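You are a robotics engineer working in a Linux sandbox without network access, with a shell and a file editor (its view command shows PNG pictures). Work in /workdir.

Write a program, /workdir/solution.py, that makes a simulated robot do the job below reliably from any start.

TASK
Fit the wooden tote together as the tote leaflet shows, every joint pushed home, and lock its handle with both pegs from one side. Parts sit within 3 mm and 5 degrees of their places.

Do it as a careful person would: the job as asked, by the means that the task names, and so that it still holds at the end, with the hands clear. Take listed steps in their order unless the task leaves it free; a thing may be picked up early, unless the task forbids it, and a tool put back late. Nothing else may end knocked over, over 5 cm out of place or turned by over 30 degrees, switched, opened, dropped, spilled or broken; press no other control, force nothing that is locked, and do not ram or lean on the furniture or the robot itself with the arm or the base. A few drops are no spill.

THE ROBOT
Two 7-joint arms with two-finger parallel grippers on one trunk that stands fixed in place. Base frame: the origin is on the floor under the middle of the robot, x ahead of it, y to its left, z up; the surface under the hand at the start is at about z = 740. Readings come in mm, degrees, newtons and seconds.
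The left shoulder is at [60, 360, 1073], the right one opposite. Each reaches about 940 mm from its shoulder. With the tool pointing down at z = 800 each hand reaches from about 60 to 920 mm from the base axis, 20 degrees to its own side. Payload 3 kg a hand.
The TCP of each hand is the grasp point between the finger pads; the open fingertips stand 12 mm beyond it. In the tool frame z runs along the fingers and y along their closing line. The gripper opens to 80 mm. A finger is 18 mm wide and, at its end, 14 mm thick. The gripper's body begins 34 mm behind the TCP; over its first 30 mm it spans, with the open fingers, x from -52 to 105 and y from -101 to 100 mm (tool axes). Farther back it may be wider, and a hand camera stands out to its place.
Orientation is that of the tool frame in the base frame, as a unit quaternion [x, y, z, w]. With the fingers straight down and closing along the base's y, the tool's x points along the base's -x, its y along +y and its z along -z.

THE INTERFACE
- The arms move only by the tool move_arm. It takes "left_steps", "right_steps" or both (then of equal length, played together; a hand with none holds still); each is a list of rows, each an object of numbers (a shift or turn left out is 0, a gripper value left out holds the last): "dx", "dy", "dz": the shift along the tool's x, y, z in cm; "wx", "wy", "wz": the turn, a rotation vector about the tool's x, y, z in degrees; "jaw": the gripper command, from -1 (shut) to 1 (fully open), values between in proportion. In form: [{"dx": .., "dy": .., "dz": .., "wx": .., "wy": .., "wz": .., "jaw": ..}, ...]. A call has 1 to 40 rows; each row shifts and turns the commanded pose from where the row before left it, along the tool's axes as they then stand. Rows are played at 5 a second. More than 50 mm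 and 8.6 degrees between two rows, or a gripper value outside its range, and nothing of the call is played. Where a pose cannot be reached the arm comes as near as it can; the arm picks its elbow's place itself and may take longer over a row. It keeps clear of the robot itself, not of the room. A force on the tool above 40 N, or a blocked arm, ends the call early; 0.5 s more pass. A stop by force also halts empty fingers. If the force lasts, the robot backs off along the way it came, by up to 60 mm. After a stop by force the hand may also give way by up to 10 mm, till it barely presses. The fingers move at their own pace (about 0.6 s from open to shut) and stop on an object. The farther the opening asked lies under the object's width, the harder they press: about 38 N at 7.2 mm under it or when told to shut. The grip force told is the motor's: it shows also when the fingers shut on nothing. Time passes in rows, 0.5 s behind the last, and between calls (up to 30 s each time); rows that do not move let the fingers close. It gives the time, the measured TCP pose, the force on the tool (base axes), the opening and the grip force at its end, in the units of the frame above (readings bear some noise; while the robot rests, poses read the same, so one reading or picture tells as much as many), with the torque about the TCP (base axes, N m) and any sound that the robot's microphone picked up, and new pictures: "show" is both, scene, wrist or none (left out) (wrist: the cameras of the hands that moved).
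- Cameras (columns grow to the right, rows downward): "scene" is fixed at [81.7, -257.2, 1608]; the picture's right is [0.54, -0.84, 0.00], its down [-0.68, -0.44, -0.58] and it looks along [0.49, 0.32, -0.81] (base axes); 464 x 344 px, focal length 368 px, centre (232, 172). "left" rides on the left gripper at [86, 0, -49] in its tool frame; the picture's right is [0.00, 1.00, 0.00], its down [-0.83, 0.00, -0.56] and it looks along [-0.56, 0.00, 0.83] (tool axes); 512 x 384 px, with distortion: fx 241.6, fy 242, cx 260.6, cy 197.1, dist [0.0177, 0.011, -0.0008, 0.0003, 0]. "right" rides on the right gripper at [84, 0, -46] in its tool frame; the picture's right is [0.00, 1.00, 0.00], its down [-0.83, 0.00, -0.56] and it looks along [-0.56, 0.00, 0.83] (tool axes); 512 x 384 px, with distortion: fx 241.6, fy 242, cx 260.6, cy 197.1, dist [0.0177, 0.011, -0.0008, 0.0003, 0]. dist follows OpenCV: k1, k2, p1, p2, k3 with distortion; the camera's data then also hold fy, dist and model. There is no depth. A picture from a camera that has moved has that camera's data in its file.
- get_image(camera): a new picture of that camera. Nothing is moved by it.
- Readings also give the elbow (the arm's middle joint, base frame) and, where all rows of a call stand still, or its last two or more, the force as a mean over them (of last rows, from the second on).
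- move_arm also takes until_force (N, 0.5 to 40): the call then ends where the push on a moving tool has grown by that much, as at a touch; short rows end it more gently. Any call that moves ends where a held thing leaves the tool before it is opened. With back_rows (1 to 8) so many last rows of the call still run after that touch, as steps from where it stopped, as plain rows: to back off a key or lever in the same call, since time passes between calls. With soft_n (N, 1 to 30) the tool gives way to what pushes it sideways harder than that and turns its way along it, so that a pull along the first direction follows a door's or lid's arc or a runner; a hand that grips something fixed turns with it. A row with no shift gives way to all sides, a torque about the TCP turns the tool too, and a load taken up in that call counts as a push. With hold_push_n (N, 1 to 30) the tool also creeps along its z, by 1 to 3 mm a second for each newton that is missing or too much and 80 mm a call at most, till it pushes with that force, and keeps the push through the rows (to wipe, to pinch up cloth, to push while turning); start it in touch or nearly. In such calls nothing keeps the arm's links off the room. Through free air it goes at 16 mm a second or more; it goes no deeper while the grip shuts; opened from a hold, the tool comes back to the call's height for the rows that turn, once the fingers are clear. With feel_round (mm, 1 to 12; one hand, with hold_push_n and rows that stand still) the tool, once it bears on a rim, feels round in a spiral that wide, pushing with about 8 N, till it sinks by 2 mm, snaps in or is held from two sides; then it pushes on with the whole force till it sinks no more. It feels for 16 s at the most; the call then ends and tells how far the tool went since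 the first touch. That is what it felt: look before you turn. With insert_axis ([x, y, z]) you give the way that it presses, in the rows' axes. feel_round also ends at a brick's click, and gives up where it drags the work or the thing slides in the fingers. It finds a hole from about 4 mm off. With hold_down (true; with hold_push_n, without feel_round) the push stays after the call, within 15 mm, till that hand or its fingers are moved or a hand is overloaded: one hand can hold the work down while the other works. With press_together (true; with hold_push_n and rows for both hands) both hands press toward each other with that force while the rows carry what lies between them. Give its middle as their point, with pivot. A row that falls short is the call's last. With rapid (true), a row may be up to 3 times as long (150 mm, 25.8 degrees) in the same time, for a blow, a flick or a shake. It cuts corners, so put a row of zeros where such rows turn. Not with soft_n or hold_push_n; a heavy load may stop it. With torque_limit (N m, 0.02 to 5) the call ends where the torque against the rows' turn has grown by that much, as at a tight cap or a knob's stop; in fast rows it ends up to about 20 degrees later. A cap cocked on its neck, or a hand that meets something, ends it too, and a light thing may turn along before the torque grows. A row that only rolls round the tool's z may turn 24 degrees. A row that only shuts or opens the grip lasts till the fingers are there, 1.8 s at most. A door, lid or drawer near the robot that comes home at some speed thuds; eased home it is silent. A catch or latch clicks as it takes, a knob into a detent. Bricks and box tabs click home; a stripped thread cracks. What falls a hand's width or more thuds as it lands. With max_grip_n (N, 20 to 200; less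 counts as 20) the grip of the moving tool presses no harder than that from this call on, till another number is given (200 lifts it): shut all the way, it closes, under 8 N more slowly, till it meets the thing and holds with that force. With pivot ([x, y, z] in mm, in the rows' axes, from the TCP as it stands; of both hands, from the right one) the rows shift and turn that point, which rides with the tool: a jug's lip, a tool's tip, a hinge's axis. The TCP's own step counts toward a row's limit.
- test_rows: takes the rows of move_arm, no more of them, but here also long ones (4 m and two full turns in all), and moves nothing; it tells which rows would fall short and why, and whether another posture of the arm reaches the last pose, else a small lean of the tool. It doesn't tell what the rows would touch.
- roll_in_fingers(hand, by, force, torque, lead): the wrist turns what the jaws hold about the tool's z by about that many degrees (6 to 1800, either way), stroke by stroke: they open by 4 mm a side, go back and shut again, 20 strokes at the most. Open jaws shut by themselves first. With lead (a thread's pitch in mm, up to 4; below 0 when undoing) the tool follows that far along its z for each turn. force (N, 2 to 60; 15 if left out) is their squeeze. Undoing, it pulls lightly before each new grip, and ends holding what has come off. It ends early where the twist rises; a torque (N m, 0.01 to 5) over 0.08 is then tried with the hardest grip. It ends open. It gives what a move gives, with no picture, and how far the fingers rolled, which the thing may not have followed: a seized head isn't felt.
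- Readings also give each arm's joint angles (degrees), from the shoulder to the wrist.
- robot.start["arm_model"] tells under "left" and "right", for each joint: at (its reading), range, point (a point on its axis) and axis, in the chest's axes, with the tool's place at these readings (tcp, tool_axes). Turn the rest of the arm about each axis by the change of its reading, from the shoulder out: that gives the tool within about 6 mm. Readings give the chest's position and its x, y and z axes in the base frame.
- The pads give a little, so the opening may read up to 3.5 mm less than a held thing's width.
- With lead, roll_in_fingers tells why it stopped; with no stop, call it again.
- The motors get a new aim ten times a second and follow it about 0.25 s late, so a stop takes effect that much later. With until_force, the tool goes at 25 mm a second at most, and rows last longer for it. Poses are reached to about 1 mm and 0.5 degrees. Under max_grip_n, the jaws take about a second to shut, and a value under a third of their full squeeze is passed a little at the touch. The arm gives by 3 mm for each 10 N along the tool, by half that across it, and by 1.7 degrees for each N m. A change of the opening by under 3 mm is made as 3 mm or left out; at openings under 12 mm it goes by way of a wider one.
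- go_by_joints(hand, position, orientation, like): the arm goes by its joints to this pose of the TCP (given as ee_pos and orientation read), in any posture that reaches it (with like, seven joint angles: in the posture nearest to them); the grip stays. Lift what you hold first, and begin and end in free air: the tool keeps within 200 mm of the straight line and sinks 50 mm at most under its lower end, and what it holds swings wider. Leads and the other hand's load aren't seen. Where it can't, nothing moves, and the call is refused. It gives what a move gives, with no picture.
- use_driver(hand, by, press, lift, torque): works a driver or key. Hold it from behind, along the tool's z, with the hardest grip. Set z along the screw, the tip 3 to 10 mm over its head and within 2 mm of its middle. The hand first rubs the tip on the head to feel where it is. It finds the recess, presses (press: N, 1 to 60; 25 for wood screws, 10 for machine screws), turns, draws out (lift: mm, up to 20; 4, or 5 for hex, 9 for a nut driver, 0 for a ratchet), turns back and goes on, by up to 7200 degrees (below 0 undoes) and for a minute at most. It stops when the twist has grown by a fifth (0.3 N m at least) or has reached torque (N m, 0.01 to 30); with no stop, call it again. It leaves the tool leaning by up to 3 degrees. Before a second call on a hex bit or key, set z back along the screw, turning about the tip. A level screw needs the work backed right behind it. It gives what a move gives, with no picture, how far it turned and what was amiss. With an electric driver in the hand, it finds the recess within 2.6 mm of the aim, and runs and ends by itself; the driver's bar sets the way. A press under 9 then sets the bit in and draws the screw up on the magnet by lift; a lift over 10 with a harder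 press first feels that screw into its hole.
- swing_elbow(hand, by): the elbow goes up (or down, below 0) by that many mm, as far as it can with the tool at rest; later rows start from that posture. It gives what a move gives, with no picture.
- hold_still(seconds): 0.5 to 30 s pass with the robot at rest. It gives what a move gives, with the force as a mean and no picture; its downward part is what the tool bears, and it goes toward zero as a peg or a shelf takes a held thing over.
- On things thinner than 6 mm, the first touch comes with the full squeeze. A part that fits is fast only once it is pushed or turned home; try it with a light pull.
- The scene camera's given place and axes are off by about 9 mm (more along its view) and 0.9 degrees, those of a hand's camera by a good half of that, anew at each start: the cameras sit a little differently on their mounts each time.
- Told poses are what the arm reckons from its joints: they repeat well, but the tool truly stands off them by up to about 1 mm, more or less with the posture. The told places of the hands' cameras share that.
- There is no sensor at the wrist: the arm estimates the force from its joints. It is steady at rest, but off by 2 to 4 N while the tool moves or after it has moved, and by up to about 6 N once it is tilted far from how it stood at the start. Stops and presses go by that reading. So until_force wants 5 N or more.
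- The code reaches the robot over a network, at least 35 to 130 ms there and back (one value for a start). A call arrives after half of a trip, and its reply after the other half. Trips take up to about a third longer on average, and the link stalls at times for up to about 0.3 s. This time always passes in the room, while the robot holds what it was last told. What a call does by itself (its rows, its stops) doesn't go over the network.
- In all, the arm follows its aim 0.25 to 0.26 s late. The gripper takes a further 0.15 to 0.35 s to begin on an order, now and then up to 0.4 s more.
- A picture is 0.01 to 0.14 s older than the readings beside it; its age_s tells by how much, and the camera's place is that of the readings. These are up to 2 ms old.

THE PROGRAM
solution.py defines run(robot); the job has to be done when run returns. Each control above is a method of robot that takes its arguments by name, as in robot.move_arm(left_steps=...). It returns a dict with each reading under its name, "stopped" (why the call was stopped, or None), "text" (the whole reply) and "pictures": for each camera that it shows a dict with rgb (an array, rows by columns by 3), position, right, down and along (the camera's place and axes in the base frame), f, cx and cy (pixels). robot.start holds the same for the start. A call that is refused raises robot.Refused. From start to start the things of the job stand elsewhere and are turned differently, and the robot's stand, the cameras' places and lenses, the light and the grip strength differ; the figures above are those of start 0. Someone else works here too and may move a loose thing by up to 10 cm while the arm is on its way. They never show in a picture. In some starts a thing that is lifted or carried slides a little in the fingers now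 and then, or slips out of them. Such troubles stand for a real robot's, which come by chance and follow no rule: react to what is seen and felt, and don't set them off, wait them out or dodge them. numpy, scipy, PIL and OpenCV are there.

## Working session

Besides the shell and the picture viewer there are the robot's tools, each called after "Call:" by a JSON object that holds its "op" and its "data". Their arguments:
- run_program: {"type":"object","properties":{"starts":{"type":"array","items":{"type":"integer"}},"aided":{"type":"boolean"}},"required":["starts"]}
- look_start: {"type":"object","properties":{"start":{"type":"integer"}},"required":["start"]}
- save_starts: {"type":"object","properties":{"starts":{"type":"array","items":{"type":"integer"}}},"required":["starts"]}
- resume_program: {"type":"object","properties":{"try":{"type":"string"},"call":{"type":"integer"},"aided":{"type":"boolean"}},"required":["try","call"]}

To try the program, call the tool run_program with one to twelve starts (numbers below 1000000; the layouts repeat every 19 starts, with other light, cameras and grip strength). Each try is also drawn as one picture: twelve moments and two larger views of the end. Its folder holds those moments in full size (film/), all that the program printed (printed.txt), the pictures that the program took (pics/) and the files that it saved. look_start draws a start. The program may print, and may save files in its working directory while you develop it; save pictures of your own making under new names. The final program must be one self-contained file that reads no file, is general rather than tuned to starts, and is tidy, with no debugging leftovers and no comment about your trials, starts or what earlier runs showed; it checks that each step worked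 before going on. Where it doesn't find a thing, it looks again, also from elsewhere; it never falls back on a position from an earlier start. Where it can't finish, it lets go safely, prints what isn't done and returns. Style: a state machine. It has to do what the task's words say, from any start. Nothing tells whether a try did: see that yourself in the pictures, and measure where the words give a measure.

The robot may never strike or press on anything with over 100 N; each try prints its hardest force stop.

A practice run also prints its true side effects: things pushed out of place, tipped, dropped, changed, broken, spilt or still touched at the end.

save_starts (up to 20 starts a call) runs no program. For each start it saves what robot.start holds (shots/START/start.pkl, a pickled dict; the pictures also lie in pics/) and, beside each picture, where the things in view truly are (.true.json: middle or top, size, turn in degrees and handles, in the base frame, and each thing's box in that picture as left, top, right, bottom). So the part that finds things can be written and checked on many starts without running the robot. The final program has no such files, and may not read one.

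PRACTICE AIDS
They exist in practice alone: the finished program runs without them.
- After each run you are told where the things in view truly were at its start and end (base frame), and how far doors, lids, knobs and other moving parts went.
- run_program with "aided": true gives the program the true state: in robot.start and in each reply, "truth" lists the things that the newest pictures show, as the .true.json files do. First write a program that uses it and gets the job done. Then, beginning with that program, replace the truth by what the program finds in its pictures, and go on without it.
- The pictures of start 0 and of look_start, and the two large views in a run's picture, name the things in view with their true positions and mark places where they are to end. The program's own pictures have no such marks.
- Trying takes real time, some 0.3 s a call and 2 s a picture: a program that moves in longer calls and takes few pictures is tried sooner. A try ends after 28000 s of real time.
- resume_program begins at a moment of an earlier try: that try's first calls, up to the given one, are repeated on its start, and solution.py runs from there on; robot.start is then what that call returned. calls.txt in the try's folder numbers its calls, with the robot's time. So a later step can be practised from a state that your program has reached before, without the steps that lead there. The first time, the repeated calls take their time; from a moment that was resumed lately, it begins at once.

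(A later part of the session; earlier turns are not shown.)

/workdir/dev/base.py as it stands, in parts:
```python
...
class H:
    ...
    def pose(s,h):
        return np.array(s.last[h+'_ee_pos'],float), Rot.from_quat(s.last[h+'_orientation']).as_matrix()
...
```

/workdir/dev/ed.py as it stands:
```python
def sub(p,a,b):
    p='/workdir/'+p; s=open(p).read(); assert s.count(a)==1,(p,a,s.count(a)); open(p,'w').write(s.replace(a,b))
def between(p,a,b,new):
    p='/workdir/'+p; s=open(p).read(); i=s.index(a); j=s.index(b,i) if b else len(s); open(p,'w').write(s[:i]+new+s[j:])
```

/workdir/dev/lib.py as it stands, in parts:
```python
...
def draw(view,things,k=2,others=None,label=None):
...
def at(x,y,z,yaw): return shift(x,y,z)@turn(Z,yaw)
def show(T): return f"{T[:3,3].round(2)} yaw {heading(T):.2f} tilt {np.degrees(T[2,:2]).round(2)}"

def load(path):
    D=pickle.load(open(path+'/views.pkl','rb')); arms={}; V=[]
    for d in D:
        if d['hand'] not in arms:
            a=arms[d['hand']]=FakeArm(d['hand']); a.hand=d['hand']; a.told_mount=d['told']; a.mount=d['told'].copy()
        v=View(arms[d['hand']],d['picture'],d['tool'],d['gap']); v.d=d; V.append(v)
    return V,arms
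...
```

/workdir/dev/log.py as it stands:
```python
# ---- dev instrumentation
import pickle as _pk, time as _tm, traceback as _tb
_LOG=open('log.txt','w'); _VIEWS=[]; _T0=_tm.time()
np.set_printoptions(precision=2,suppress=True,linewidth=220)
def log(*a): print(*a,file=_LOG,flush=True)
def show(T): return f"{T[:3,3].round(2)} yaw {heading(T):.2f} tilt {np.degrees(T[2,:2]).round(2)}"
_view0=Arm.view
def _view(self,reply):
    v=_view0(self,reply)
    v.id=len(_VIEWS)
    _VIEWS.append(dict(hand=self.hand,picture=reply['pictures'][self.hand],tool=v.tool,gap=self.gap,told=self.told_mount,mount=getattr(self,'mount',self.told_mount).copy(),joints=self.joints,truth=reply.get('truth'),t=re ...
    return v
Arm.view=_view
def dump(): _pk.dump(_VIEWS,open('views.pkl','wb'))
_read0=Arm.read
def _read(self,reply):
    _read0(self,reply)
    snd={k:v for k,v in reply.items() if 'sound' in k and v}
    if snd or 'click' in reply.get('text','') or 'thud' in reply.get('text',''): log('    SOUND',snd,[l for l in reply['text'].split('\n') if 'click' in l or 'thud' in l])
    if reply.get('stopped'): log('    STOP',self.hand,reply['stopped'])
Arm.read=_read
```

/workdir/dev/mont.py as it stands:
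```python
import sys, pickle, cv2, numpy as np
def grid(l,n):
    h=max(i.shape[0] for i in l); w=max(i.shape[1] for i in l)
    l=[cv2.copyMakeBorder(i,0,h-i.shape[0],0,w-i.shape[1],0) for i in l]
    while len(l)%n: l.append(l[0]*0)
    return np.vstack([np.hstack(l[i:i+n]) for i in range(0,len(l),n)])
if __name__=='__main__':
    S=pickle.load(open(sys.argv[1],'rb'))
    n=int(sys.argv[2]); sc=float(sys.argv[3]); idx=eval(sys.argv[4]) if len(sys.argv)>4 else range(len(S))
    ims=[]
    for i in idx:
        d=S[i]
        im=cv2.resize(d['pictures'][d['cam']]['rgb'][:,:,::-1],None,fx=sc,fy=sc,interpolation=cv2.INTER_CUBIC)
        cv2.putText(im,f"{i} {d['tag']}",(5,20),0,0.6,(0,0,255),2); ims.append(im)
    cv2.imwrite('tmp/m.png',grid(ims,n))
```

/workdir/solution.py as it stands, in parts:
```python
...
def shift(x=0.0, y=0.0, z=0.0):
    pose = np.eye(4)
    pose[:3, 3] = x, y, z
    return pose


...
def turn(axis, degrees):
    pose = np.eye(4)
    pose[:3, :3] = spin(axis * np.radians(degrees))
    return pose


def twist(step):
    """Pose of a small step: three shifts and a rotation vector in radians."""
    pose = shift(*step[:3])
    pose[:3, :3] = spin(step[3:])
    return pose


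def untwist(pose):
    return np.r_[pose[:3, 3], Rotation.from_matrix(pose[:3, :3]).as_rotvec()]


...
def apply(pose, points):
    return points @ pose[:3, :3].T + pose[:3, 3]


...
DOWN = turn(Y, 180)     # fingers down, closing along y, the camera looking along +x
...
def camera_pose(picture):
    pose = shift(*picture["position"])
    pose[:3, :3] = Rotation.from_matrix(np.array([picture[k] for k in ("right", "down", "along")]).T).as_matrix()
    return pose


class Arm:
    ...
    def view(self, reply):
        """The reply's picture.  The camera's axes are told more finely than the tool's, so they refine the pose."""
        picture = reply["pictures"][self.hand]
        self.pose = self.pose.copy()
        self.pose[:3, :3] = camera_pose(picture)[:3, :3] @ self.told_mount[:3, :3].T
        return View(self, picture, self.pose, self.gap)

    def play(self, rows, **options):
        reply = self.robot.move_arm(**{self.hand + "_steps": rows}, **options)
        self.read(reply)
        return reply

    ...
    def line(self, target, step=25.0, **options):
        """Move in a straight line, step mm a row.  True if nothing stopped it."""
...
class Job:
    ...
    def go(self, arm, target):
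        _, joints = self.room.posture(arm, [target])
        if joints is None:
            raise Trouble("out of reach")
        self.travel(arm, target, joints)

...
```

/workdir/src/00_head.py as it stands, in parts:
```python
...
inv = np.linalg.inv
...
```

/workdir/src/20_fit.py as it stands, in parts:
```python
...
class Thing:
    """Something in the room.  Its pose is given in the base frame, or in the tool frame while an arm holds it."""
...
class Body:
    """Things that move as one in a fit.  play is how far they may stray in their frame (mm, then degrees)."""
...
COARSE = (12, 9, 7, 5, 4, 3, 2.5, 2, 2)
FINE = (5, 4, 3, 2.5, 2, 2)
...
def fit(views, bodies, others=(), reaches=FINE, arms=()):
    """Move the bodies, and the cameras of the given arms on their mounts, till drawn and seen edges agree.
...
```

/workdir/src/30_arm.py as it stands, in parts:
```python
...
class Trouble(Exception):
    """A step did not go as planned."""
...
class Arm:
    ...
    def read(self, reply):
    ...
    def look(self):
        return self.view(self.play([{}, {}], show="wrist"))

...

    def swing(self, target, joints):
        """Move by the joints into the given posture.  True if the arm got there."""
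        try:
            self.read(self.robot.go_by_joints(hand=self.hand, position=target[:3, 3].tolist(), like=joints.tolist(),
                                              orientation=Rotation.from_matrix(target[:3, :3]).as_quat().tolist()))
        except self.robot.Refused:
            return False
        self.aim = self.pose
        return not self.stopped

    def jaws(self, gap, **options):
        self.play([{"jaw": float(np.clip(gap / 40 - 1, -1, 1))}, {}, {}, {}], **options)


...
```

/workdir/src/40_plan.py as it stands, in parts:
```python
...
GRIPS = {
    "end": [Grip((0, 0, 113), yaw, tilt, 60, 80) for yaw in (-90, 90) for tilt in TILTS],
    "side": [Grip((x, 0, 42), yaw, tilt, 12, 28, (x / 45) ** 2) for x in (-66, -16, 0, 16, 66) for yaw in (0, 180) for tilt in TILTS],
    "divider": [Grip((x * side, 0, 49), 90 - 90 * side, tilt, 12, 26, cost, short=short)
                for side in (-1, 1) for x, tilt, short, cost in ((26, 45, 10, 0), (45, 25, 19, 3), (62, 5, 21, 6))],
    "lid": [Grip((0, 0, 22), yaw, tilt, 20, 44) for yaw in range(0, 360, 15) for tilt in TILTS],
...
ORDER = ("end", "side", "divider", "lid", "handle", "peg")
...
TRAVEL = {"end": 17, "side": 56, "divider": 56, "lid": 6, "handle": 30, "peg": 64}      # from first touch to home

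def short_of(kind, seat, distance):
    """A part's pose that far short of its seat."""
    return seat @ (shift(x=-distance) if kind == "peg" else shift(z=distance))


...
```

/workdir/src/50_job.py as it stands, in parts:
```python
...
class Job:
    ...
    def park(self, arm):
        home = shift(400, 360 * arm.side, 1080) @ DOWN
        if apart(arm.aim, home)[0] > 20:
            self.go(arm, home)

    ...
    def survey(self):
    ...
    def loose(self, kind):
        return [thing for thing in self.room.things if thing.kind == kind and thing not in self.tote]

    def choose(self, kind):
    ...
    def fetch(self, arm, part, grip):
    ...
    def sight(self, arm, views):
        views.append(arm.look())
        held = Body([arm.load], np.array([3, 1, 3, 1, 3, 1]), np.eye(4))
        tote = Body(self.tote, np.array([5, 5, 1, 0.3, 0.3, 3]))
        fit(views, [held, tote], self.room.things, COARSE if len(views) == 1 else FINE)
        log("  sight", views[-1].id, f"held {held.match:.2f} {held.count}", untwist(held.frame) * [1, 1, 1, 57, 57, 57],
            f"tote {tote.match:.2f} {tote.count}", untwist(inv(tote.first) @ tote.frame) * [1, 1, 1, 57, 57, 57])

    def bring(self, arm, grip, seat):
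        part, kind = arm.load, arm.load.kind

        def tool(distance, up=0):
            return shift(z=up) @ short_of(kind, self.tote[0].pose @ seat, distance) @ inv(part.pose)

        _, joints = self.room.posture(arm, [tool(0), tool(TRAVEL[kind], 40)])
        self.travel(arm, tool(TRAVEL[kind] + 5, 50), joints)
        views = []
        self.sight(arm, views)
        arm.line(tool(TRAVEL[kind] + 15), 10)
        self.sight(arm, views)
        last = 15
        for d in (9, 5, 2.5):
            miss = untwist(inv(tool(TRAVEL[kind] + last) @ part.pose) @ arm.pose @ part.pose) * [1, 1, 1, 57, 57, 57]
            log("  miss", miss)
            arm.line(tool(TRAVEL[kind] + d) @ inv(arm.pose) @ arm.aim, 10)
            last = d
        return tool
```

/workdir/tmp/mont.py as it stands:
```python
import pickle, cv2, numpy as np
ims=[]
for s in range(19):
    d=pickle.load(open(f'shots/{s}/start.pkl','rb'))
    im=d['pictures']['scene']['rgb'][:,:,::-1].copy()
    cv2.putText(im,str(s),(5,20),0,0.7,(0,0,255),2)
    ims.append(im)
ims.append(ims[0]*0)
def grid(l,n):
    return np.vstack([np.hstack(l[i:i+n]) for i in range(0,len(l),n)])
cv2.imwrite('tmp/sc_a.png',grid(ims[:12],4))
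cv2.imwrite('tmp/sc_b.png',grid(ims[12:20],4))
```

```bash
cd /workdir && head -12 runs/011_start0/log.txt | cut -c1-200; cd dev; cat > t6.py <<'E'
from lib import *
V,A=load('../runs/011_start0'); a=A['left']; a.mount=V[12].d['mount']
floor=Thing('floor',at(545,138,758,-162)); 
fit(V[2:5],[Body([floor],np.array([5,5,.5,.1,.1,3]))],(),COARSE); print(show(floor.pose))
end=Thing('end',inv(GRIPS['end'][7].tool),a)
fit(V[11:12],[Body([end],np.array([3,1,3,1,3,1]),np.eye(4))],(),COARSE)
ims=[]
for i in (12,13,14):
    f=Body([floor],np.array([3,3,.5,.3,.3,3])); e=Body([end],np.array([3,1,3,1,3,1]),np.eye(4)); fit([V[i]],[f,e],(),FINE)
    print(i,show(floor.pose),f.doubt[:3],'| end in floor',show(inv(floor.pose)@V[i].tool@end.pose),e.doubt[:3])
    ims.append(draw(V[i],[floor,end],4)[350:950,550:1550]); ims.append(cv2.resize(V[i].rgb[:,:,::-1],None,fx=4,fy=4,interpolation=cv2.INTER_CUBIC)[350:950,550:1550])
cv2.imwrite('../tmp/m.png',cv2.resize(grid(ims,2),None,fx=.9,fy=.9))
E
python t6.py
```

```text
survey [np.float64(0.95), np.float64(0.9), np.float64(0.95), np.float64(0.87), np.float64(0.85), np.float64(0.93)] [array([ 0.26, -1.91,  3.53]), array([  6.53,  -3.09, -15.71])]
wall 652.0 852.0
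choose end left 0.0 ((0, 0, 113), 90, 0, 0, 0)
  see end 8 0.83 330 [ 0.19 -0.11 -0.58  0.01 -0.05 -0.11]
  see end 9 0.84 658 [-0.04 -0.08  0.2  -0.06 -0.01  0.01]
  down None [-1.  -0.3  1. ] [ 0.08 -0.08 -0.57 -0.29  0.1   0.01]
  gap 59.9 [-0.3 -0.6  1.2]
  in hand 10 0.84 271 [ 0.29  0.34  0.4   0.26 -0.16  0.02] [0.18 0.05 0.14 0.06 0.13 0.11]
  lift None [ 0.4 -1.6  0.8] 59.9
  in hand 11 0.87 279 [-0.01  0.02 -0.07  0.01  0.02 -0.04] [0.17 0.05 0.14 0.06 0.11 0.1 ]
  sight 12 held 0.89 279 [ 0.16  0.04  0.11  0.03 -0.14 -0.05] tote 0.95 114 [-0.44 -0.05 -0.36 -0.02  0.    0.01]
  sight 13 held 0.89 558 [ 0.    0.   -0.01 -0.    0.01 -0.  ] tote 0.97 177 [ 0.   -0.03 -0.13 -0.04  0.03 -0.01]
[545.33 138.34 758.36] yaw -161.55 tilt [-0.03 -0.04]
12 [544.98 138.17 758.11] yaw -161.52 tilt [-0.07 -0.02] [0.27 0.23 0.34] | end in floor [99.19 -0.99 72.77] yaw -90.18 tilt [0.17 0.23] [0.17 0.04 0.13]
13 [545.   138.11 757.93] yaw -161.50 tilt [-0.1  -0.02] [0.28 0.24 0.3 ] | end in floor [99.13 -1.09 32.85] yaw -90.17 tilt [ 0.31 -0.2 ] [0.17 0.04 0.14]
14 [545.28 137.98 757.87] yaw -161.47 tilt [-0.07 -0.02] [2.91 0.24 0.28] | end in floor [98.65  0.6  16.99] yaw -89.54 tilt [ 0.11 -0.35] [0.17 0.04 0.13]
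```

View /workdir/tmp/m.png

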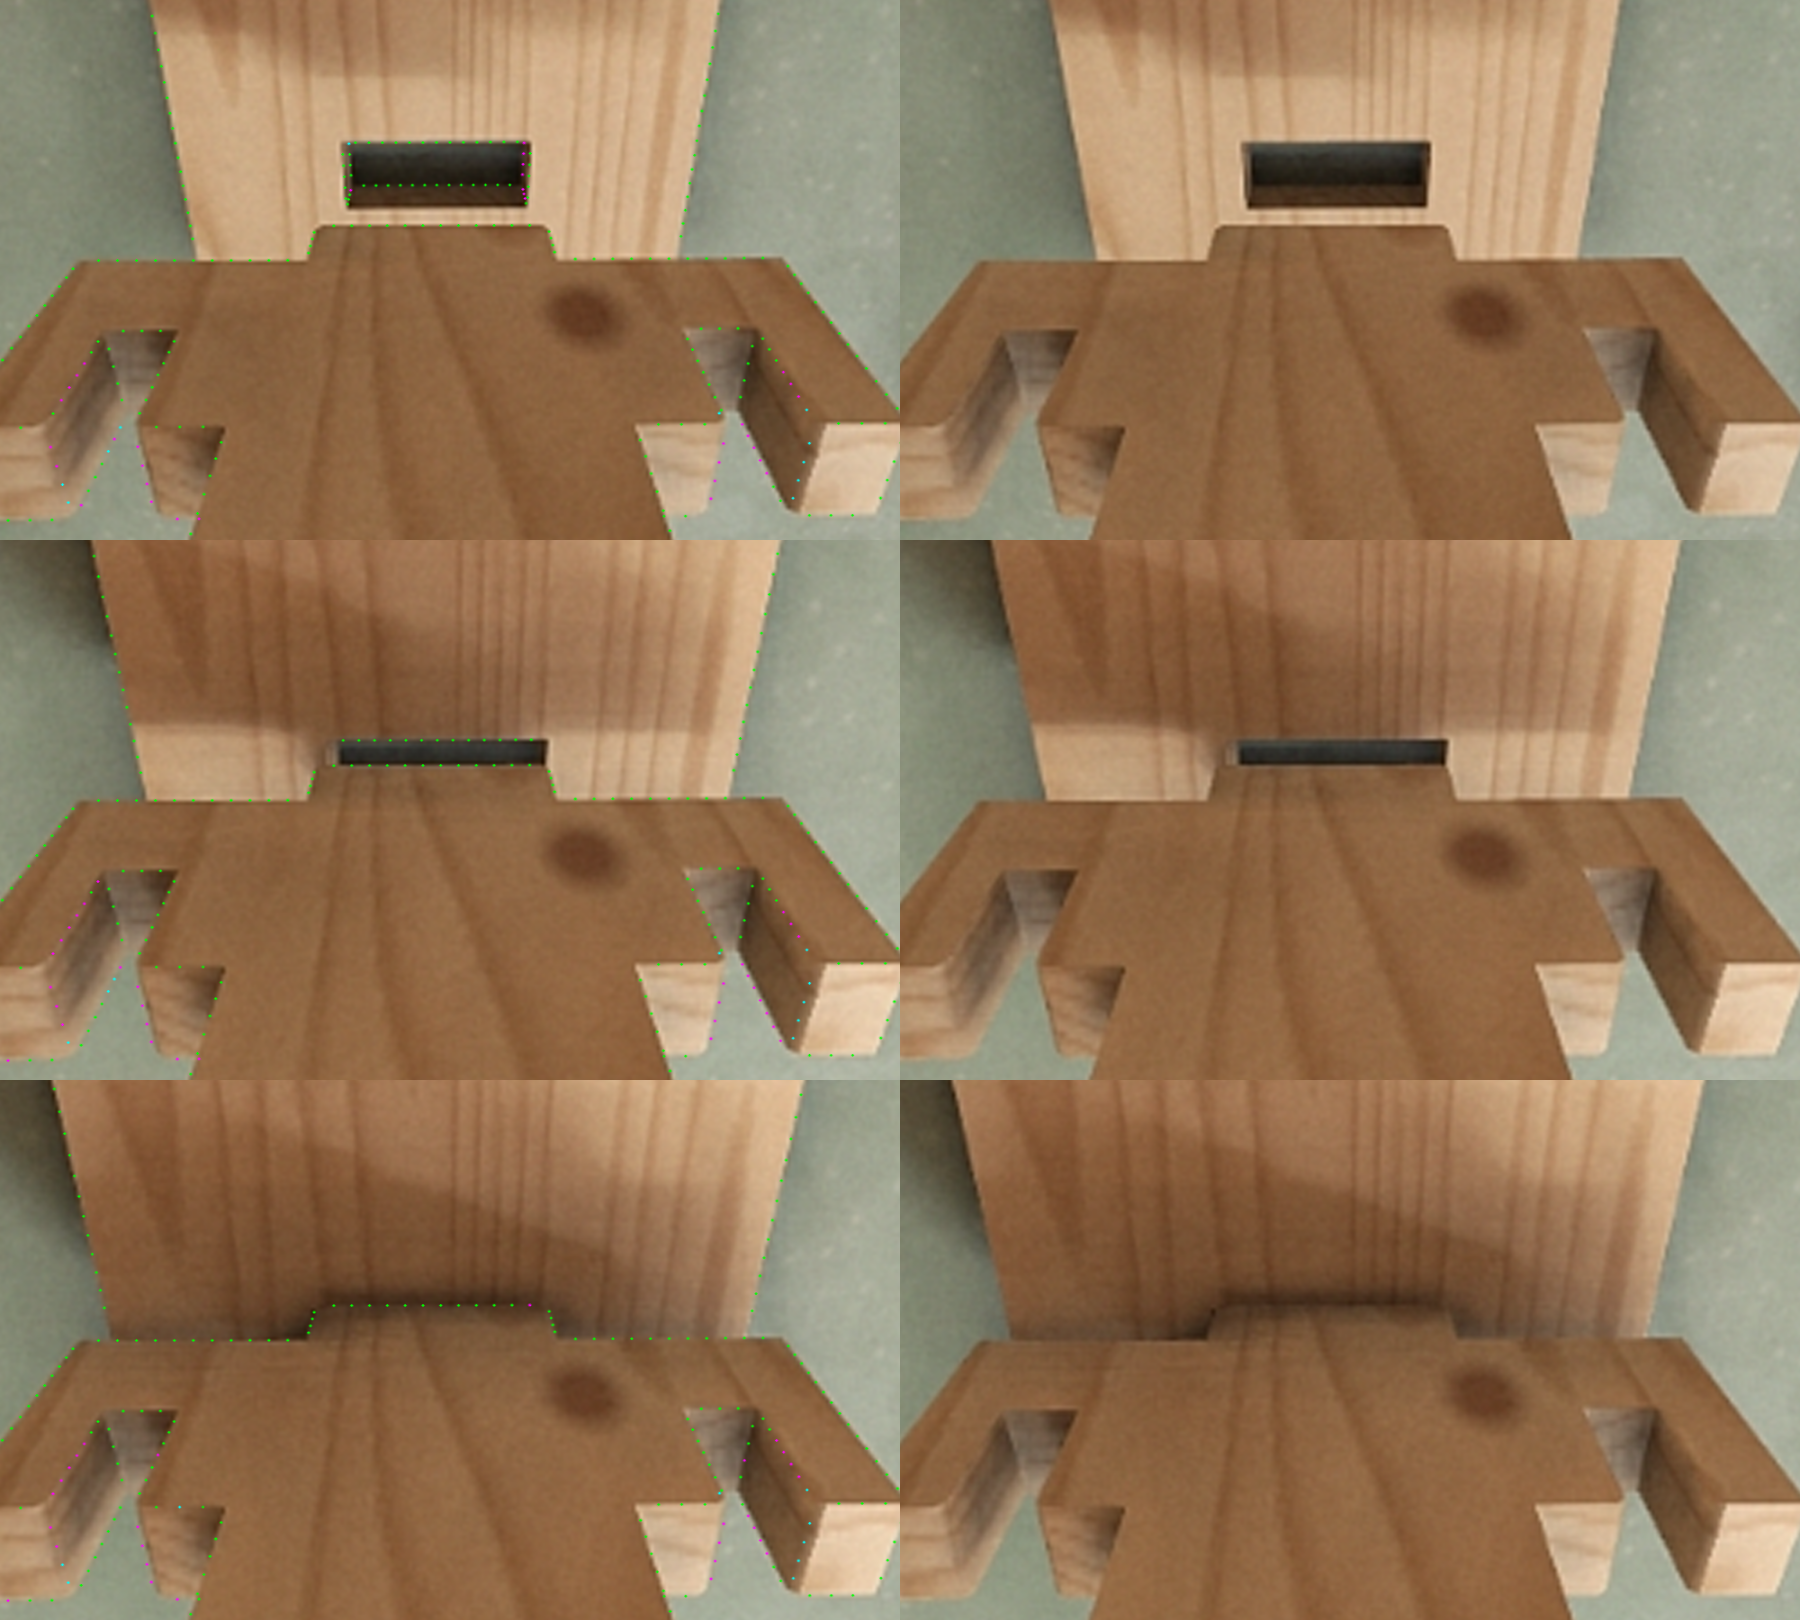

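```bash
cd /workdir && cat > dev/e7.py <<'E'
def run(robot):
    J=Job(robot); a=J.arms[0]; J.go(a,shift(450,110,930)@turn(Z,20)@DOWN)
    T0=a.aim.copy(); E=lambda: ' '.join(f'{x:5.2f}' for x in np.r_[a.pose[:3,3]-a.aim[:3,3],np.degrees(untwist(inv(a.aim)@a.pose)[3:])])
    def mv(x,y,z,step=10,**k):
        a.line(shift(x,y,z)@a.aim,step,**k); e=E(); a.play([{},{}]); log(f'{x:4} {y:4} {z:4}',e,'|',E())
    for d in [(0,0,0)]*2+[(0,0,-5)]*5+[(0.3,0,0)]*5+[(-0.3,0,0)]*5+[(0,0.5,0)]*3+[(0,0,5)]*2+[(0,0,-2)]*4: mv(*d)
    log('slow')
    for d in [(0,0,-5)]*3: mv(*d,step=1)
    log('until')
    for d in [(0,0,-5)]*3: mv(*d,until_force=10)
E
cat src/*.py dev/log.py dev/e7.py > solution.py
```

```text
(no output)
```

Call:
{"op": "run_program", "data": {"starts": [0]}}

```text
start 0: the program ran to its end; ended at 62 s after 66 calls; force stops 0; side effects: none; picture: runs/012_start0/film.png
truly, at the start (base frame, mm): tote floor middle [545.0, 138.0, 749.0], turned -162.0 degrees; tote end middle [641.0, 558.0, 819.0], turned -26.0 degrees; tote side middle [651.0, -138.0, 788.0], turned -87.0 degrees; tote divider middle [595.0, 465.0, 788.0], turned -26.0 degrees; locking peg middle [466.0, -100.0, 760.0], turned 88.0 degrees; tote end middle [618.0, 511.0, 819.0], turned -26.0 degrees; tote side middle [703.0, -136.0, 788.0], turned -87.0 degrees; tote divider middle [572.0, 420.0, 788.0], turned -26.0 degrees; locking peg middle [465.0, -149.0, 760.0], turned 88.0 degrees; tote lid middle [759.0, 242.0, 756.0], turned 6.0 degrees; tote handle middle [776.0, -18.0, 755.0], turned 90.0 degrees; wing nut middle [559.0, -380.0, 752.0], turned 110.0 degrees; round spacer middle [632.0, -385.0, 750.0], turned 90.0 degrees; round spacer middle [702.0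, -385.0, 750.0], turned 90.0 degrees; short board stand middle [677.0, -137.0, 758.0], turned 3.0 degrees; wing nut middle [559.0, -455.0, 752.0], turned 110.0 degrees
truly, at the end (base frame, mm): tote floor middle [545.0, 138.0, 749.0], turned -162.0 degrees; tote end middle [641.0, 558.0, 819.0], turned -26.0 degrees; tote side middle [651.0, -138.0, 788.0], turned -87.0 degrees; tote divider middle [595.0, 465.0, 788.0], turned -26.0 degrees; locking peg middle [466.0, -100.0, 760.0], turned 88.0 degrees; tote end middle [618.0, 511.0, 819.0], turned -26.0 degrees; tote side middle [703.0, -136.0, 788.0], turned -87.0 degrees; tote divider middle [572.0, 420.0, 788.0], turned -26.0 degrees; locking peg middle [465.0, -149.0, 760.0], turned 88.0 degrees; tote lid middle [759.0, 242.0, 756.0], turned 6.0 degrees; tote handle middle [776.0, -18.0, 755.0], turned 90.0 degrees; peg rest middle [468.0, -125.0, 750.0], turned -92.0 degrees; wing nut middle [559.0, -380.0, 752.0], turned 110.0 degrees; round spacer middle [632.0, -385.0, 750.0], turned 90.0 degrees; round spacer middle [702.0, -385.0, 750.0], turned 90.0 degrees; short board stand middle [677.0, -137.0, 758.0], turned 3.0 degrees
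```

```bash
cd /workdir && cat runs/012_start0/log.txt
```

```text
   0    0    0 -0.20  0.20  0.00 -0.36  0.05 -0.04 | -0.20  0.20  0.10 -0.36  0.05 -0.04
   0    0    0 -0.20  0.20  0.10 -0.36  0.05 -0.04 | -0.20  0.20  0.00 -0.36  0.05 -0.04
   0    0   -5 -0.10  0.20  0.00 -0.36  0.05 -0.04 |  0.00  0.20  0.20 -0.36  0.05 -0.04
   0    0   -5  0.20  0.10  0.30 -0.36  0.05 -0.04 |  0.10  0.10  0.60 -0.36  0.05 -0.04
   0    0   -5 -0.40  0.60  0.50 -0.36  0.05 -0.04 | -0.50  0.60  0.60 -0.36  0.05 -0.04
   0    0   -5 -0.30  0.50  0.40 -0.36  0.05 -0.04 | -0.40  0.50  0.40 -0.36  0.05 -0.04
   0    0   -5  0.00  0.60  0.10 -0.36  0.05 -0.04 |  0.00  0.60  0.20 -0.36  0.05 -0.04
 0.3    0    0 -0.30  0.60  0.20 -0.36  0.05 -0.04 | -0.30  0.60  0.20 -0.36  0.05 -0.04
 0.3    0    0 -0.10  0.40  0.30 -0.36  0.05 -0.04 | -0.20  0.20  0.30 -0.36  0.05 -0.04
 0.3    0    0 -0.50  0.30  0.30 -0.36  0.05 -0.04 | -0.50  0.20  0.30 -0.36  0.05 -0.04
 0.3    0    0  0.30  0.70  0.40 -0.36  0.05 -0.04 |  0.30  0.70  0.40 -0.36  0.05 -0.04
 0.3    0    0 -0.00  0.70  0.40 -0.36  0.05 -0.04 | -0.00  0.70  0.40 -0.36  0.05 -0.04
-0.3    0    0  0.30  0.70  0.40 -0.36  0.05 -0.04 |  0.30  0.70  0.40 -0.36  0.05 -0.04
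-0.3    0    0  0.60  0.70  0.40 -0.36  0.05 -0.04 |  0.60  0.70  0.40 -0.36  0.05 -0.04
-0.3    0    0 -0.10 -0.10  0.00 -0.36  0.05 -0.04 | -0.10 -0.10  0.00 -0.36  0.05 -0.04
-0.3    0    0  0.20 -0.10  0.00 -0.36  0.05 -0.04 |  0.20 -0.10  0.00 -0.36  0.05 -0.04
-0.3    0    0  0.50 -0.10  0.00 -0.36  0.05 -0.04 |  0.50 -0.10  0.00 -0.36  0.05 -0.04
   0  0.5    0  0.00  0.70  0.30 -0.36  0.05 -0.04 | -0.10  0.70  0.30 -0.36  0.05 -0.04
   0  0.5    0 -0.10  0.20  0.30 -0.36  0.05 -0.04 | -0.10  0.20  0.30 -0.36  0.05 -0.04
   0  0.5    0  0.30  0.40  0.20 -0.36  0.05 -0.04 |  0.10  0.20  0.10 -0.36  0.05 -0.04
   0    0    5  0.10  0.30  0.60 -0.36  0.05 -0.04 |  0.10  0.20  0.30 -0.36  0.05 -0.04
   0    0    5  0.10  0.20 -0.50 -0.36  0.05 -0.04 |  0.10  0.20 -0.60 -0.36  0.05 -0.04
   0    0   -2  0.00  0.40  0.40 -0.36  0.05 -0.04 |  0.00  0.40  0.40 -0.36  0.05 -0.04
   0    0   -2 -0.20  0.00  0.20 -0.36  0.05 -0.04 | -0.20  0.10  0.30 -0.36  0.05 -0.04
   0    0   -2  0.00  0.00  0.20 -0.36  0.05 -0.04 |  0.00  0.00  0.30 -0.36  0.05 -0.04
   0    0   -2  0.00  0.20  0.20 -0.36  0.05 -0.04 |  0.00  0.20  0.40 -0.36  0.05 -0.04
slow
   0    0   -5 -0.10  0.20 -0.10 -0.36  0.05 -0.04 |  0.00  0.10  0.00 -0.36  0.05 -0.04
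   0    0   -5  0.20 -0.10  0.10 -0.36  0.05 -0.04 |  0.20 -0.10  0.20 -0.36  0.05 -0.04
   0    0   -5  0.00  0.70  0.20 -0.36  0.05 -0.04 |  0.00  0.70  0.20 -0.36  0.05 -0.04
until
   0    0   -5 -0.10  0.50  0.30 -0.36  0.05 -0.04 | -0.10  0.60  0.20 -0.36  0.05 -0.04
   0    0   -5  0.00  0.50  0.30 -0.36  0.05 -0.04 |  0.00  0.50  0.50 -0.36  0.05 -0.04
   0    0   -5 -0.30  0.30  0.10 -0.36  0.05 -0.04 | -0.20  0.30  0.30 -0.36  0.05 -0.04
```

```bash
cd /workdir && cat > dev/e7.py <<'E'
def run(robot):
    J=Job(robot); a=J.arms[0]; J.go(a,shift(450,110,930)@turn(Z,20)@DOWN)
    E=lambda: ' '.join(f'{x:5.2f}' for x in np.r_[a.pose[:3,3]-a.aim[:3,3],np.degrees(untwist(inv(a.aim)@a.pose)[3:])])
    def mv(x,y,z,wx=0,wy=0,wz=0):
        a.line(shift(x,y,z)@a.aim@twist(np.r_[0,0,0,np.radians([wx,wy,wz])]),10); e=E(); r=a.play([{},{}],show='wrist'); a.view(r)
        log(f'{x:4} {y:4} {z:4} {wx:4} {wy:4} {wz:4}',e,'|',E(),r['left_orientation'],a.joints,(camera_pose(r['pictures']['left'])[:3,3]-(a.pose@a.told_mount)[:3,3]))
    for d in [(0,0,0)]+[(0,0,-5)]*3+[(0.3,0,0)]*4+[(-0.3,0,0)]*3+[(0,0,0,.2)]*4+[(0,0,0,0,.2)]*4+[(0,0,0,0,0,.2)]*4+[(0,0,5)]*2: mv(*d)
E
cat src/*.py dev/log.py dev/e7.py > solution.py
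```

```text
(no output)
```

Call:
{"op": "run_program", "data": {"starts": [0]}}

```text
start 0: the program ran to its end; ended at 47 s after 52 calls; force stops 0; side effects: none; picture: runs/013_start0/film.png
truly, at the start (base frame, mm): tote floor middle [545.0, 138.0, 749.0], turned -162.0 degrees; tote end middle [641.0, 558.0, 819.0], turned -26.0 degrees; tote side middle [651.0, -138.0, 788.0], turned -87.0 degrees; tote divider middle [595.0, 465.0, 788.0], turned -26.0 degrees; locking peg middle [466.0, -100.0, 760.0], turned 88.0 degrees; tote end middle [618.0, 511.0, 819.0], turned -26.0 degrees; tote side middle [703.0, -136.0, 788.0], turned -87.0 degrees; tote divider middle [572.0, 420.0, 788.0], turned -26.0 degrees; locking peg middle [465.0, -149.0, 760.0], turned 88.0 degrees; tote lid middle [759.0, 242.0, 756.0], turned 6.0 degrees; tote handle middle [776.0, -18.0, 755.0], turned 90.0 degrees; wing nut middle [559.0, -380.0, 752.0], turned 110.0 degrees; round spacer middle [632.0, -385.0, 750.0], turned 90.0 degrees; round spacer middle [702.0, -385.0, 750.0], turned 90.0 degrees; short board stand middle [677.0, -137.0, 758.0], turned 3.0 degrees; wing nut middle [559.0, -455.0, 752.0], turned 110.0 degrees
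truly, at the end (base frame, mm): tote floor middle [545.0, 138.0, 749.0], turned -162.0 degrees; tote end middle [641.0, 558.0, 819.0], turned -26.0 degrees; tote side middle [651.0, -138.0, 788.0], turned -87.0 degrees; tote divider middle [595.0, 465.0, 788.0], turned -26.0 degrees; locking peg middle [466.0, -100.0, 760.0], turned 88.0 degrees; tote end middle [618.0, 511.0, 819.0], turned -26.0 degrees; tote side middle [703.0, -136.0, 788.0], turned -87.0 degrees; tote divider middle [572.0, 420.0, 788.0], turned -26.0 degrees; locking peg middle [465.0, -149.0, 760.0], turned 88.0 degrees; tote lid middle [759.0, 242.0, 756.0], turned 6.0 degrees; tote handle middle [776.0, -18.0, 755.0], turned 90.0 degrees; peg rest middle [468.0, -125.0, 750.0], turned -92.0 degrees; wing nut middle [559.0, -380.0, 752.0], turned 110.0 degrees; round spacer middle [632.0, -385.0, 750.0], turned 90.0 degrees; round spacer middle [702.0, -385.0, 750.0], turned 90.0 degrees; short board stand middle [677.0, -137.0, 758.0], turned 3.0 degrees
```

```bash
cd /workdir && cat runs/013_start0/log.txt | tr -s ' '
```

```text
 0 0 0 0 0 0 -0.20 0.80 -0.20 -0.27 0.19 0.08 | -0.20 0.80 -0.20 -0.23 0.17 0.09 [-0.173, 0.985, 0.002, -0.002] [ 29. -1.2 3.6 143.5 0.1 38. 52.5] [ 0.81 -0.35 0.04]
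 0 0 -5 0 0 0 0.00 0.70 0.10 -0.27 0.19 0.08 | 0.00 0.60 0.20 -0.22 0.18 0.09 [-0.173, 0.985, 0.002, -0.002] [ 29. -0.6 3.6 143.6 0. 37.3 52.5] [ 0.61 -0.26 -0.07]
 0 0 -5 0 0 0 0.10 0.50 -0.40 -0.27 0.19 0.08 | 0.10 0.50 -0.20 -0.23 0.17 0.07 [-0.173, 0.985, 0.002, -0.002] [ 29. 0.1 3.6 143.8 0. 36.4 52.6] [ 0.51 0.17 -0.05]
 0 0 -5 0 0 0 0.10 0.40 0.00 -0.15 0.21 0.08 | 0.20 0.40 -0.30 -0.22 0.19 0.06 [-0.173, 0.985, 0.002, -0.002] [ 29. 0.8 3.6 143.9 -0.1 35.7 52.6] [ 0.39 -0.13 0.11]
 0.3 0 0 0 0 0 -0.10 0.40 -0.20 -0.27 0.19 0.08 | -0.10 0.40 -0.20 -0.22 0.20 0.06 [-0.173, 0.985, 0.002, -0.002] [ 29. 0.8 3.6 143.9 -0.1 35.7 52.6] [ 0.39 -0.13 0. ]
 0.3 0 0 0 0 0 -0.40 0.40 -0.30 -0.27 0.19 0.08 | -0.40 0.40 -0.30 -0.22 0.20 0.06 [-0.173, 0.985, 0.002, -0.002] [ 29. 0.8 3.6 143.9 -0.1 35.7 52.6] [ 0.39 -0.13 0.1 ]
 0.3 0 0 0 0 0 0.30 0.90 -0.20 -0.27 0.19 0.08 | 0.20 0.80 -0.10 -0.22 0.18 0.07 [-0.173, 0.985, 0.002, -0.002] [ 28.9 0.9 3.6 143.8 -0.1 35.7 52.5] [ 0.3 -0.03 -0.18]
 0.3 0 0 0 0 0 -0.10 0.80 -0.10 -0.27 0.19 0.08 | -0.10 0.80 -0.10 -0.22 0.18 0.07 [-0.173, 0.985, 0.002, -0.002] [ 28.9 0.9 3.6 143.8 -0.1 35.7 52.5] [ 0.3 -0.03 -0.18]
-0.3 0 0 0 0 0 0.20 0.80 -0.10 -0.27 0.19 0.08 | 0.20 0.80 -0.10 -0.22 0.18 0.07 [-0.173, 0.985, 0.002, -0.002] [ 28.9 0.9 3.6 143.8 -0.1 35.7 52.5] [ 0.3 -0.03 -0.18]
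-0.3 0 0 0 0 0 0.50 0.80 -0.10 -0.27 0.19 0.08 | 0.50 0.80 -0.10 -0.22 0.18 0.07 [-0.173, 0.985, 0.002, -0.002] [ 28.9 0.9 3.6 143.8 -0.1 35.7 52.5] [ 0.3 -0.03 -0.18]
-0.3 0 0 0 0 0 -0.20 0.40 -0.30 -0.27 0.19 0.08 | -0.20 0.50 -0.30 -0.22 0.19 0.09 [-0.173, 0.985, 0.002, -0.002] [ 29. 0.8 3.7 143.9 -0.1 35.7 52.6] [ 0.7 -0.36 -0.19]
 0 0 0 0.2 0 0 -0.10 0.50 -0.30 -0.47 0.19 0.08 | -0.10 0.50 -0.30 -0.42 0.19 0.09 [-0.173, 0.985, 0.002, -0.002] [ 29. 0.8 3.7 143.9 -0.1 35.7 52.6] [ 0.6 -0.36 -0.09]
 0 0 0 0.2 0 0 -0.20 0.60 -0.30 -0.19 0.15 0.08 | -0.20 0.60 -0.30 -0.14 0.06 0.07 [-0.173, 0.985, -0.002, -0.001] [ 28.9 0.6 3.6 144.2 0.3 35. 52.3] [ 0.54 -0.09 0.02]
 0 0 0 0.2 0 0 -0.20 0.60 -0.30 -0.39 0.15 0.08 | -0.20 0.60 -0.30 -0.34 0.06 0.07 [-0.173, 0.985, -0.002, -0.001] [ 28.9 0.6 3.6 144.2 0.3 35. 52.3] [ 0.54 -0.09 0.02]
 0 0 0 0.2 0 0 -0.10 0.60 -0.30 -0.08 -0.11 0.08 | -0.20 0.60 -0.30 -0.05 -0.06 0.07 [-0.173, 0.985, -0.006, 0.002] [ 28.9 0.5 3.6 144.5 0.6 34.4 51.9] [ 0.38 -0.05 -0.09]
 0 0 0 0 0.2 0 -0.30 0.70 -0.30 -0.10 -0.19 0.08 | -0.30 0.70 -0.30 -0.05 -0.26 0.07 [-0.173, 0.985, -0.006, 0.001] [ 28.9 0.5 3.6 144.5 0.6 34.4 51.9] [ 0.48 -0.15 -0.09]
 0 0 0 0 0.2 0 -0.20 0.70 -0.30 0.04 0.10 0.07 | -0.20 0.70 -0.30 0.06 0.06 0.07 [-0.173, 0.985, -0.007, -0.002] [ 28.8 0.6 3.6 144.4 1.4 34.7 51.2] [ 0.6 -0.31 0.14]
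 0 0 0 0 0.2 0 -0.20 0.70 -0.30 -0.05 -0.23 0.07 | -0.20 0.70 -0.30 0.06 -0.14 0.07 [-0.173, 0.985, -0.007, -0.002] [ 28.8 0.5 3.6 144.4 1.4 34.7 51.2] [ 0.6 -0.3 0.14]
 0 0 0 0 0.2 0 -0.20 0.70 -0.30 -0.05 -0.43 0.07 | -0.20 0.70 -0.30 0.06 -0.34 0.07 [-0.173, 0.985, -0.007, -0.002] [ 28.8 0.5 3.6 144.4 1.4 34.7 51.2] [ 0.6 -0.3 0.14]
 0 0 0 0 0 0.2 -0.20 0.70 -0.30 -0.05 -0.43 -0.13 | -0.20 0.70 -0.30 0.06 -0.34 -0.13 [-0.173, 0.985, -0.007, -0.002] [ 28.8 0.5 3.6 144.4 1.4 34.7 51.2] [ 0.6 -0.3 0.14]
 0 0 0 0 0 0.2 -0.40 0.90 -0.30 -0.27 0.11 0.14 | 0.00 0.50 -0.30 -0.20 0.04 0.05 [-0.169, 0.986, -0.006, -0.006] [ 28.8 0.7 3.6 144. 1.7 35.3 50.6] [ 0.7 -0.16 0.07]
 0 0 0 0 0 0.2 0.00 0.50 -0.30 -0.25 0.00 -0.06 | 0.00 0.50 -0.30 -0.20 0.04 -0.15 [-0.169, 0.986, -0.006, -0.006] [ 28.8 0.7 3.6 144. 1.7 35.3 50.6] [ 0.7 -0.16 0.07]
 0 0 0 0 0 0.2 0.00 0.50 -0.30 -0.25 0.01 0.19 | 0.00 0.50 -0.30 -0.21 0.04 0.17 [-0.165, 0.986, -0.006, -0.006] [ 28.8 0.7 3.6 144. 1.7 35.3 50.1] [ 0.54 -0.28 -0.02]
 0 0 5 0 0 0 -0.20 0.40 -0.30 -0.25 0.01 0.19 | -0.20 0.40 -0.40 -0.21 0.05 0.15 [-0.165, 0.986, -0.006, -0.006] [ 28.8 0.1 3.6 143.9 1.7 36.1 50.1] [0.73 0.14 0.08]
 0 0 5 0 0 0 -0.30 0.50 -0.10 -0.25 0.01 0.19 | -0.20 0.50 -0.30 -0.22 0.05 0.17 [-0.165, 0.986, -0.006, -0.006] [ 28.8 -0.6 3.7 143.8 1.7 36.9 50.1] [ 0.63 0.13 -0.33]
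```

```bash
cd /workdir/dev && python - <<'E'
from ed import *
sub('src/30_arm.py','''    def swing(self''','''    def settle(self, target):
        """Move to a near target with a last row that is large enough to be followed closely."""
        self.line(shift(z=2) @ target @ turn(Z, 1.3), 10)
        self.line(target)

    def swing(self''')
between('src/50_job.py','        arm.line(tool(TRAVEL[kind] + 15), 10)',None,'''        arm.settle(tool(TRAVEL[kind] + 15))
        self.sight(arm, views)
        for _ in range(2):
            miss = untwist(inv(arm.pose) @ tool(TRAVEL[kind] + 15))
            log("  askew", miss * [1, 1, 1, 57, 57, 57])
            if np.degrees(np.linalg.norm(miss[3:])) < 0.25:
                break
            arm.settle(arm.aim @ twist(miss))
            self.sight(arm, views)

    def tip(self, arm, seat):
        """Where the leading end of the held part stands, from where it will be when home, in the part's axes."""
        lead = np.array(LEADS[arm.load.kind])
        return apply(inv(self.tote[0].pose @ seat) @ arm.pose @ arm.load.pose, lead) - lead

    def steer(self, arm, seat, goal, **options):
        """Shift the hand, without turning it, so that the tip comes to the goal."""
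        way = (self.tote[0].pose @ seat)[:3, :3] @ (goal - self.tip(arm, seat))
        return arm.line(shift(*way) @ arm.aim, 8, **options)
''')
sub('src/40_plan.py','''

def short_of''','''LEADS = {"end": (0, 0, -17), "side": (0, 0, 14), "divider": (0, 0, 14), "lid": (0, 0, -6), "handle": (0, 0, -15), "peg": (60, 0, 0)}


def short_of''')
E
cd ..; cat > dev/e6.py <<'E'
OFFS={'end':[(0,.7),(0,-.7),(0,1.2),(0,-1.2),(0,1.8),(.8,0),(-1.3,0),(2,0)],'side':[(0,.9),(0,-1.5),(0,2.2),(.9,0),(-1.5,0),(2.2,0)],
      'divider':[(0,.9),(0,-1.5),(.9,0),(-1.5,0)],'lid':[(1,0),(-2,0),(0,1),(0,-2)],'handle':[(0,.9),(0,-1.5),(1,0),(-2,0)],'peg':[]}
def run(robot):
    try:
        J=Job(robot); J.survey()
        for kind in ORDER:
            offs=OFFS[kind]
            while J.loose(kind):
                arm,part,grip,seat=J.choose(kind); J.fetch(arm,part,grip); J.bring(arm,grip,seat); T=TRAVEL[kind]
                P=lambda a,b,d: np.array([-d,a,b] if kind=='peg' else [a,b,d]); D=lambda: -J.tip(arm,seat)[0] if kind=='peg' else J.tip(arm,seat)[2]
                arm.play([{},{},{}]); f0=arm.force.copy(); E=28 if kind in('side','divider') else T
                for o in offs:
                    J.steer(arm,seat,P(*o,T+6)); J.steer(arm,seat,P(*o,T+2)); t0=J.tip(arm,seat)
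                    arm.line(shift(z=-(T+2-E+5))@arm.aim,4,until_force=12); arm.play([{},{},{}]); log('    off',o,t0,'->',J.tip(arm,seat),(arm.force-f0).round())
                    arm.line(shift(z=T+25-D())@arm.aim,10); J.sight(arm,[])
                offs=[]
                for o in [(0,0),(0,.7),(0,-.7),(.7,0),(-.7,0)]:
                    J.steer(arm,seat,P(*o,T+6)); J.steer(arm,seat,P(*o,T+2)); a0=arm.aim; last=T+2; log('    try',o,J.tip(arm,seat))
                    way=(J.tote[0].pose@seat)[:3,:3]@P(0,0,1)
                    for d in sorted({d for d in (T-4,46,40,34,24,16,10,4,1,-2,-6,-12) if d<=T-3 and d>=(grip.short or -13)},reverse=True):
                        arm.line(shift(*(way*(d-T-2)))@a0,4); st=arm.stopped; arm.play([{},{},{}])
                        log(f'    d {d}',J.tip(arm,seat).round(1),(arm.force-f0).round())
                        if st or np.linalg.norm(arm.force-f0)>(22 if kind!='peg' and D()<3 else 7): break
                    if D()<grip.short+3: break
                    arm.look(); arm.line(a0,10)
                else: raise Trouble('stuck')
                arm.line(shift(*(arm.pose[:3,3]-arm.aim[:3,3]))@arm.aim,4)
                arm.jaws(grip.width+8); part.pose,part.holder,arm.load=J.tote[0].pose@seat,None,None; J.tote.append(part)
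                arm.line(shift(z=70)@arm.aim,15)
                v=arm.look(); b=Body([part],np.array([2,2,5,2,2,2])); t=Body(J.tote[:-1],np.array([5,5,1,.3,.3,3])); fit([v],[b,t],J.room.things,COARSE)
                log('  seated',v.id,round(b.match,2),untwist(inv(J.tote[0].pose@seat)@part.pose)*[1,1,1,57,57,57],b.doubt*[1,1,1,57,57,57]); part.pose=J.tote[0].pose@seat
        for a in J.arms: J.park(a)
    except Exception: log(_tb.format_exc())
    dump()
E
cat src/*.py dev/log.py dev/e6.py > solution.py && python -c "import ast;ast.parse(open('solution.py').read())"
```

```text
(no output)
```

Call:
{"op": "run_program", "data": {"starts": [0]}}

```text
start 0: the program ran to its end; ended at 784 s after 637 calls; force stops 0; side effects: tote handle is still touched; picture: runs/014_start0/film.png
truly, at the start (base frame, mm): tote floor middle [545.0, 138.0, 749.0], turned -162.0 degrees; tote end middle [641.0, 558.0, 819.0], turned -26.0 degrees; tote side middle [651.0, -138.0, 788.0], turned -87.0 degrees; tote divider middle [595.0, 465.0, 788.0], turned -26.0 degrees; locking peg middle [466.0, -100.0, 760.0], turned 88.0 degrees; tote end middle [618.0, 511.0, 819.0], turned -26.0 degrees; tote side middle [703.0, -136.0, 788.0], turned -87.0 degrees; tote divider middle [572.0, 420.0, 788.0], turned -26.0 degrees; locking peg middle [465.0, -149.0, 760.0], turned 88.0 degrees; tote lid middle [759.0, 242.0, 756.0], turned 6.0 degrees; tote handle middle [776.0, -18.0, 755.0], turned 90.0 degrees; wing nut middle [559.0, -380.0, 752.0], turned 110.0 degrees; round spacer middle [632.0, -385.0, 750.0], turned 90.0 degrees; round spacer middle [702.0, -385.0, 750.0], turned 90.0 degrees; short board stand middle [677.0, -137.0, 758.0],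 turned 3.0 degrees; wing nut middle [559.0, -455.0, 752.0], turned 110.0 degrees
truly, at the end (base frame, mm): tote floor middle [546.0, 141.0, 749.0], turned -162.0 degrees; tote end middle [641.0, 173.0, 817.0], turned 108.0 degrees; tote side middle [561.0, 94.0, 786.0], turned -162.0 degrees; tote divider middle [509.0, 130.0, 786.0], turned -72.0 degrees; locking peg middle [466.0, -100.0, 760.0], turned 88.0 degrees; tote end middle [450.0, 110.0, 817.0], turned -72.0 degrees; tote side middle [530.0, 189.0, 786.0], turned -162.0 degrees; tote divider middle [581.0, 153.0, 786.0], turned -72.0 degrees; locking peg middle [465.0, -149.0, 760.0], turned 88.0 degrees; tote lid middle [545.0, 142.0, 824.0], turned 19.0 degrees; tote handle middle [547.0, 141.0, 910.0], turned 18.0 degrees; peg rest middle [468.0, -125.0, 750.0], turned -92.0 degrees; short board stand middle [677.0, -137.0, 758.0], turned 3.0 degrees; long board stand middle [607.0, 489.0, 758.0], turned -116.0 degrees; tote leaflet middle [945.0, 178.0, 873.0], turned -92.0 degrees
```

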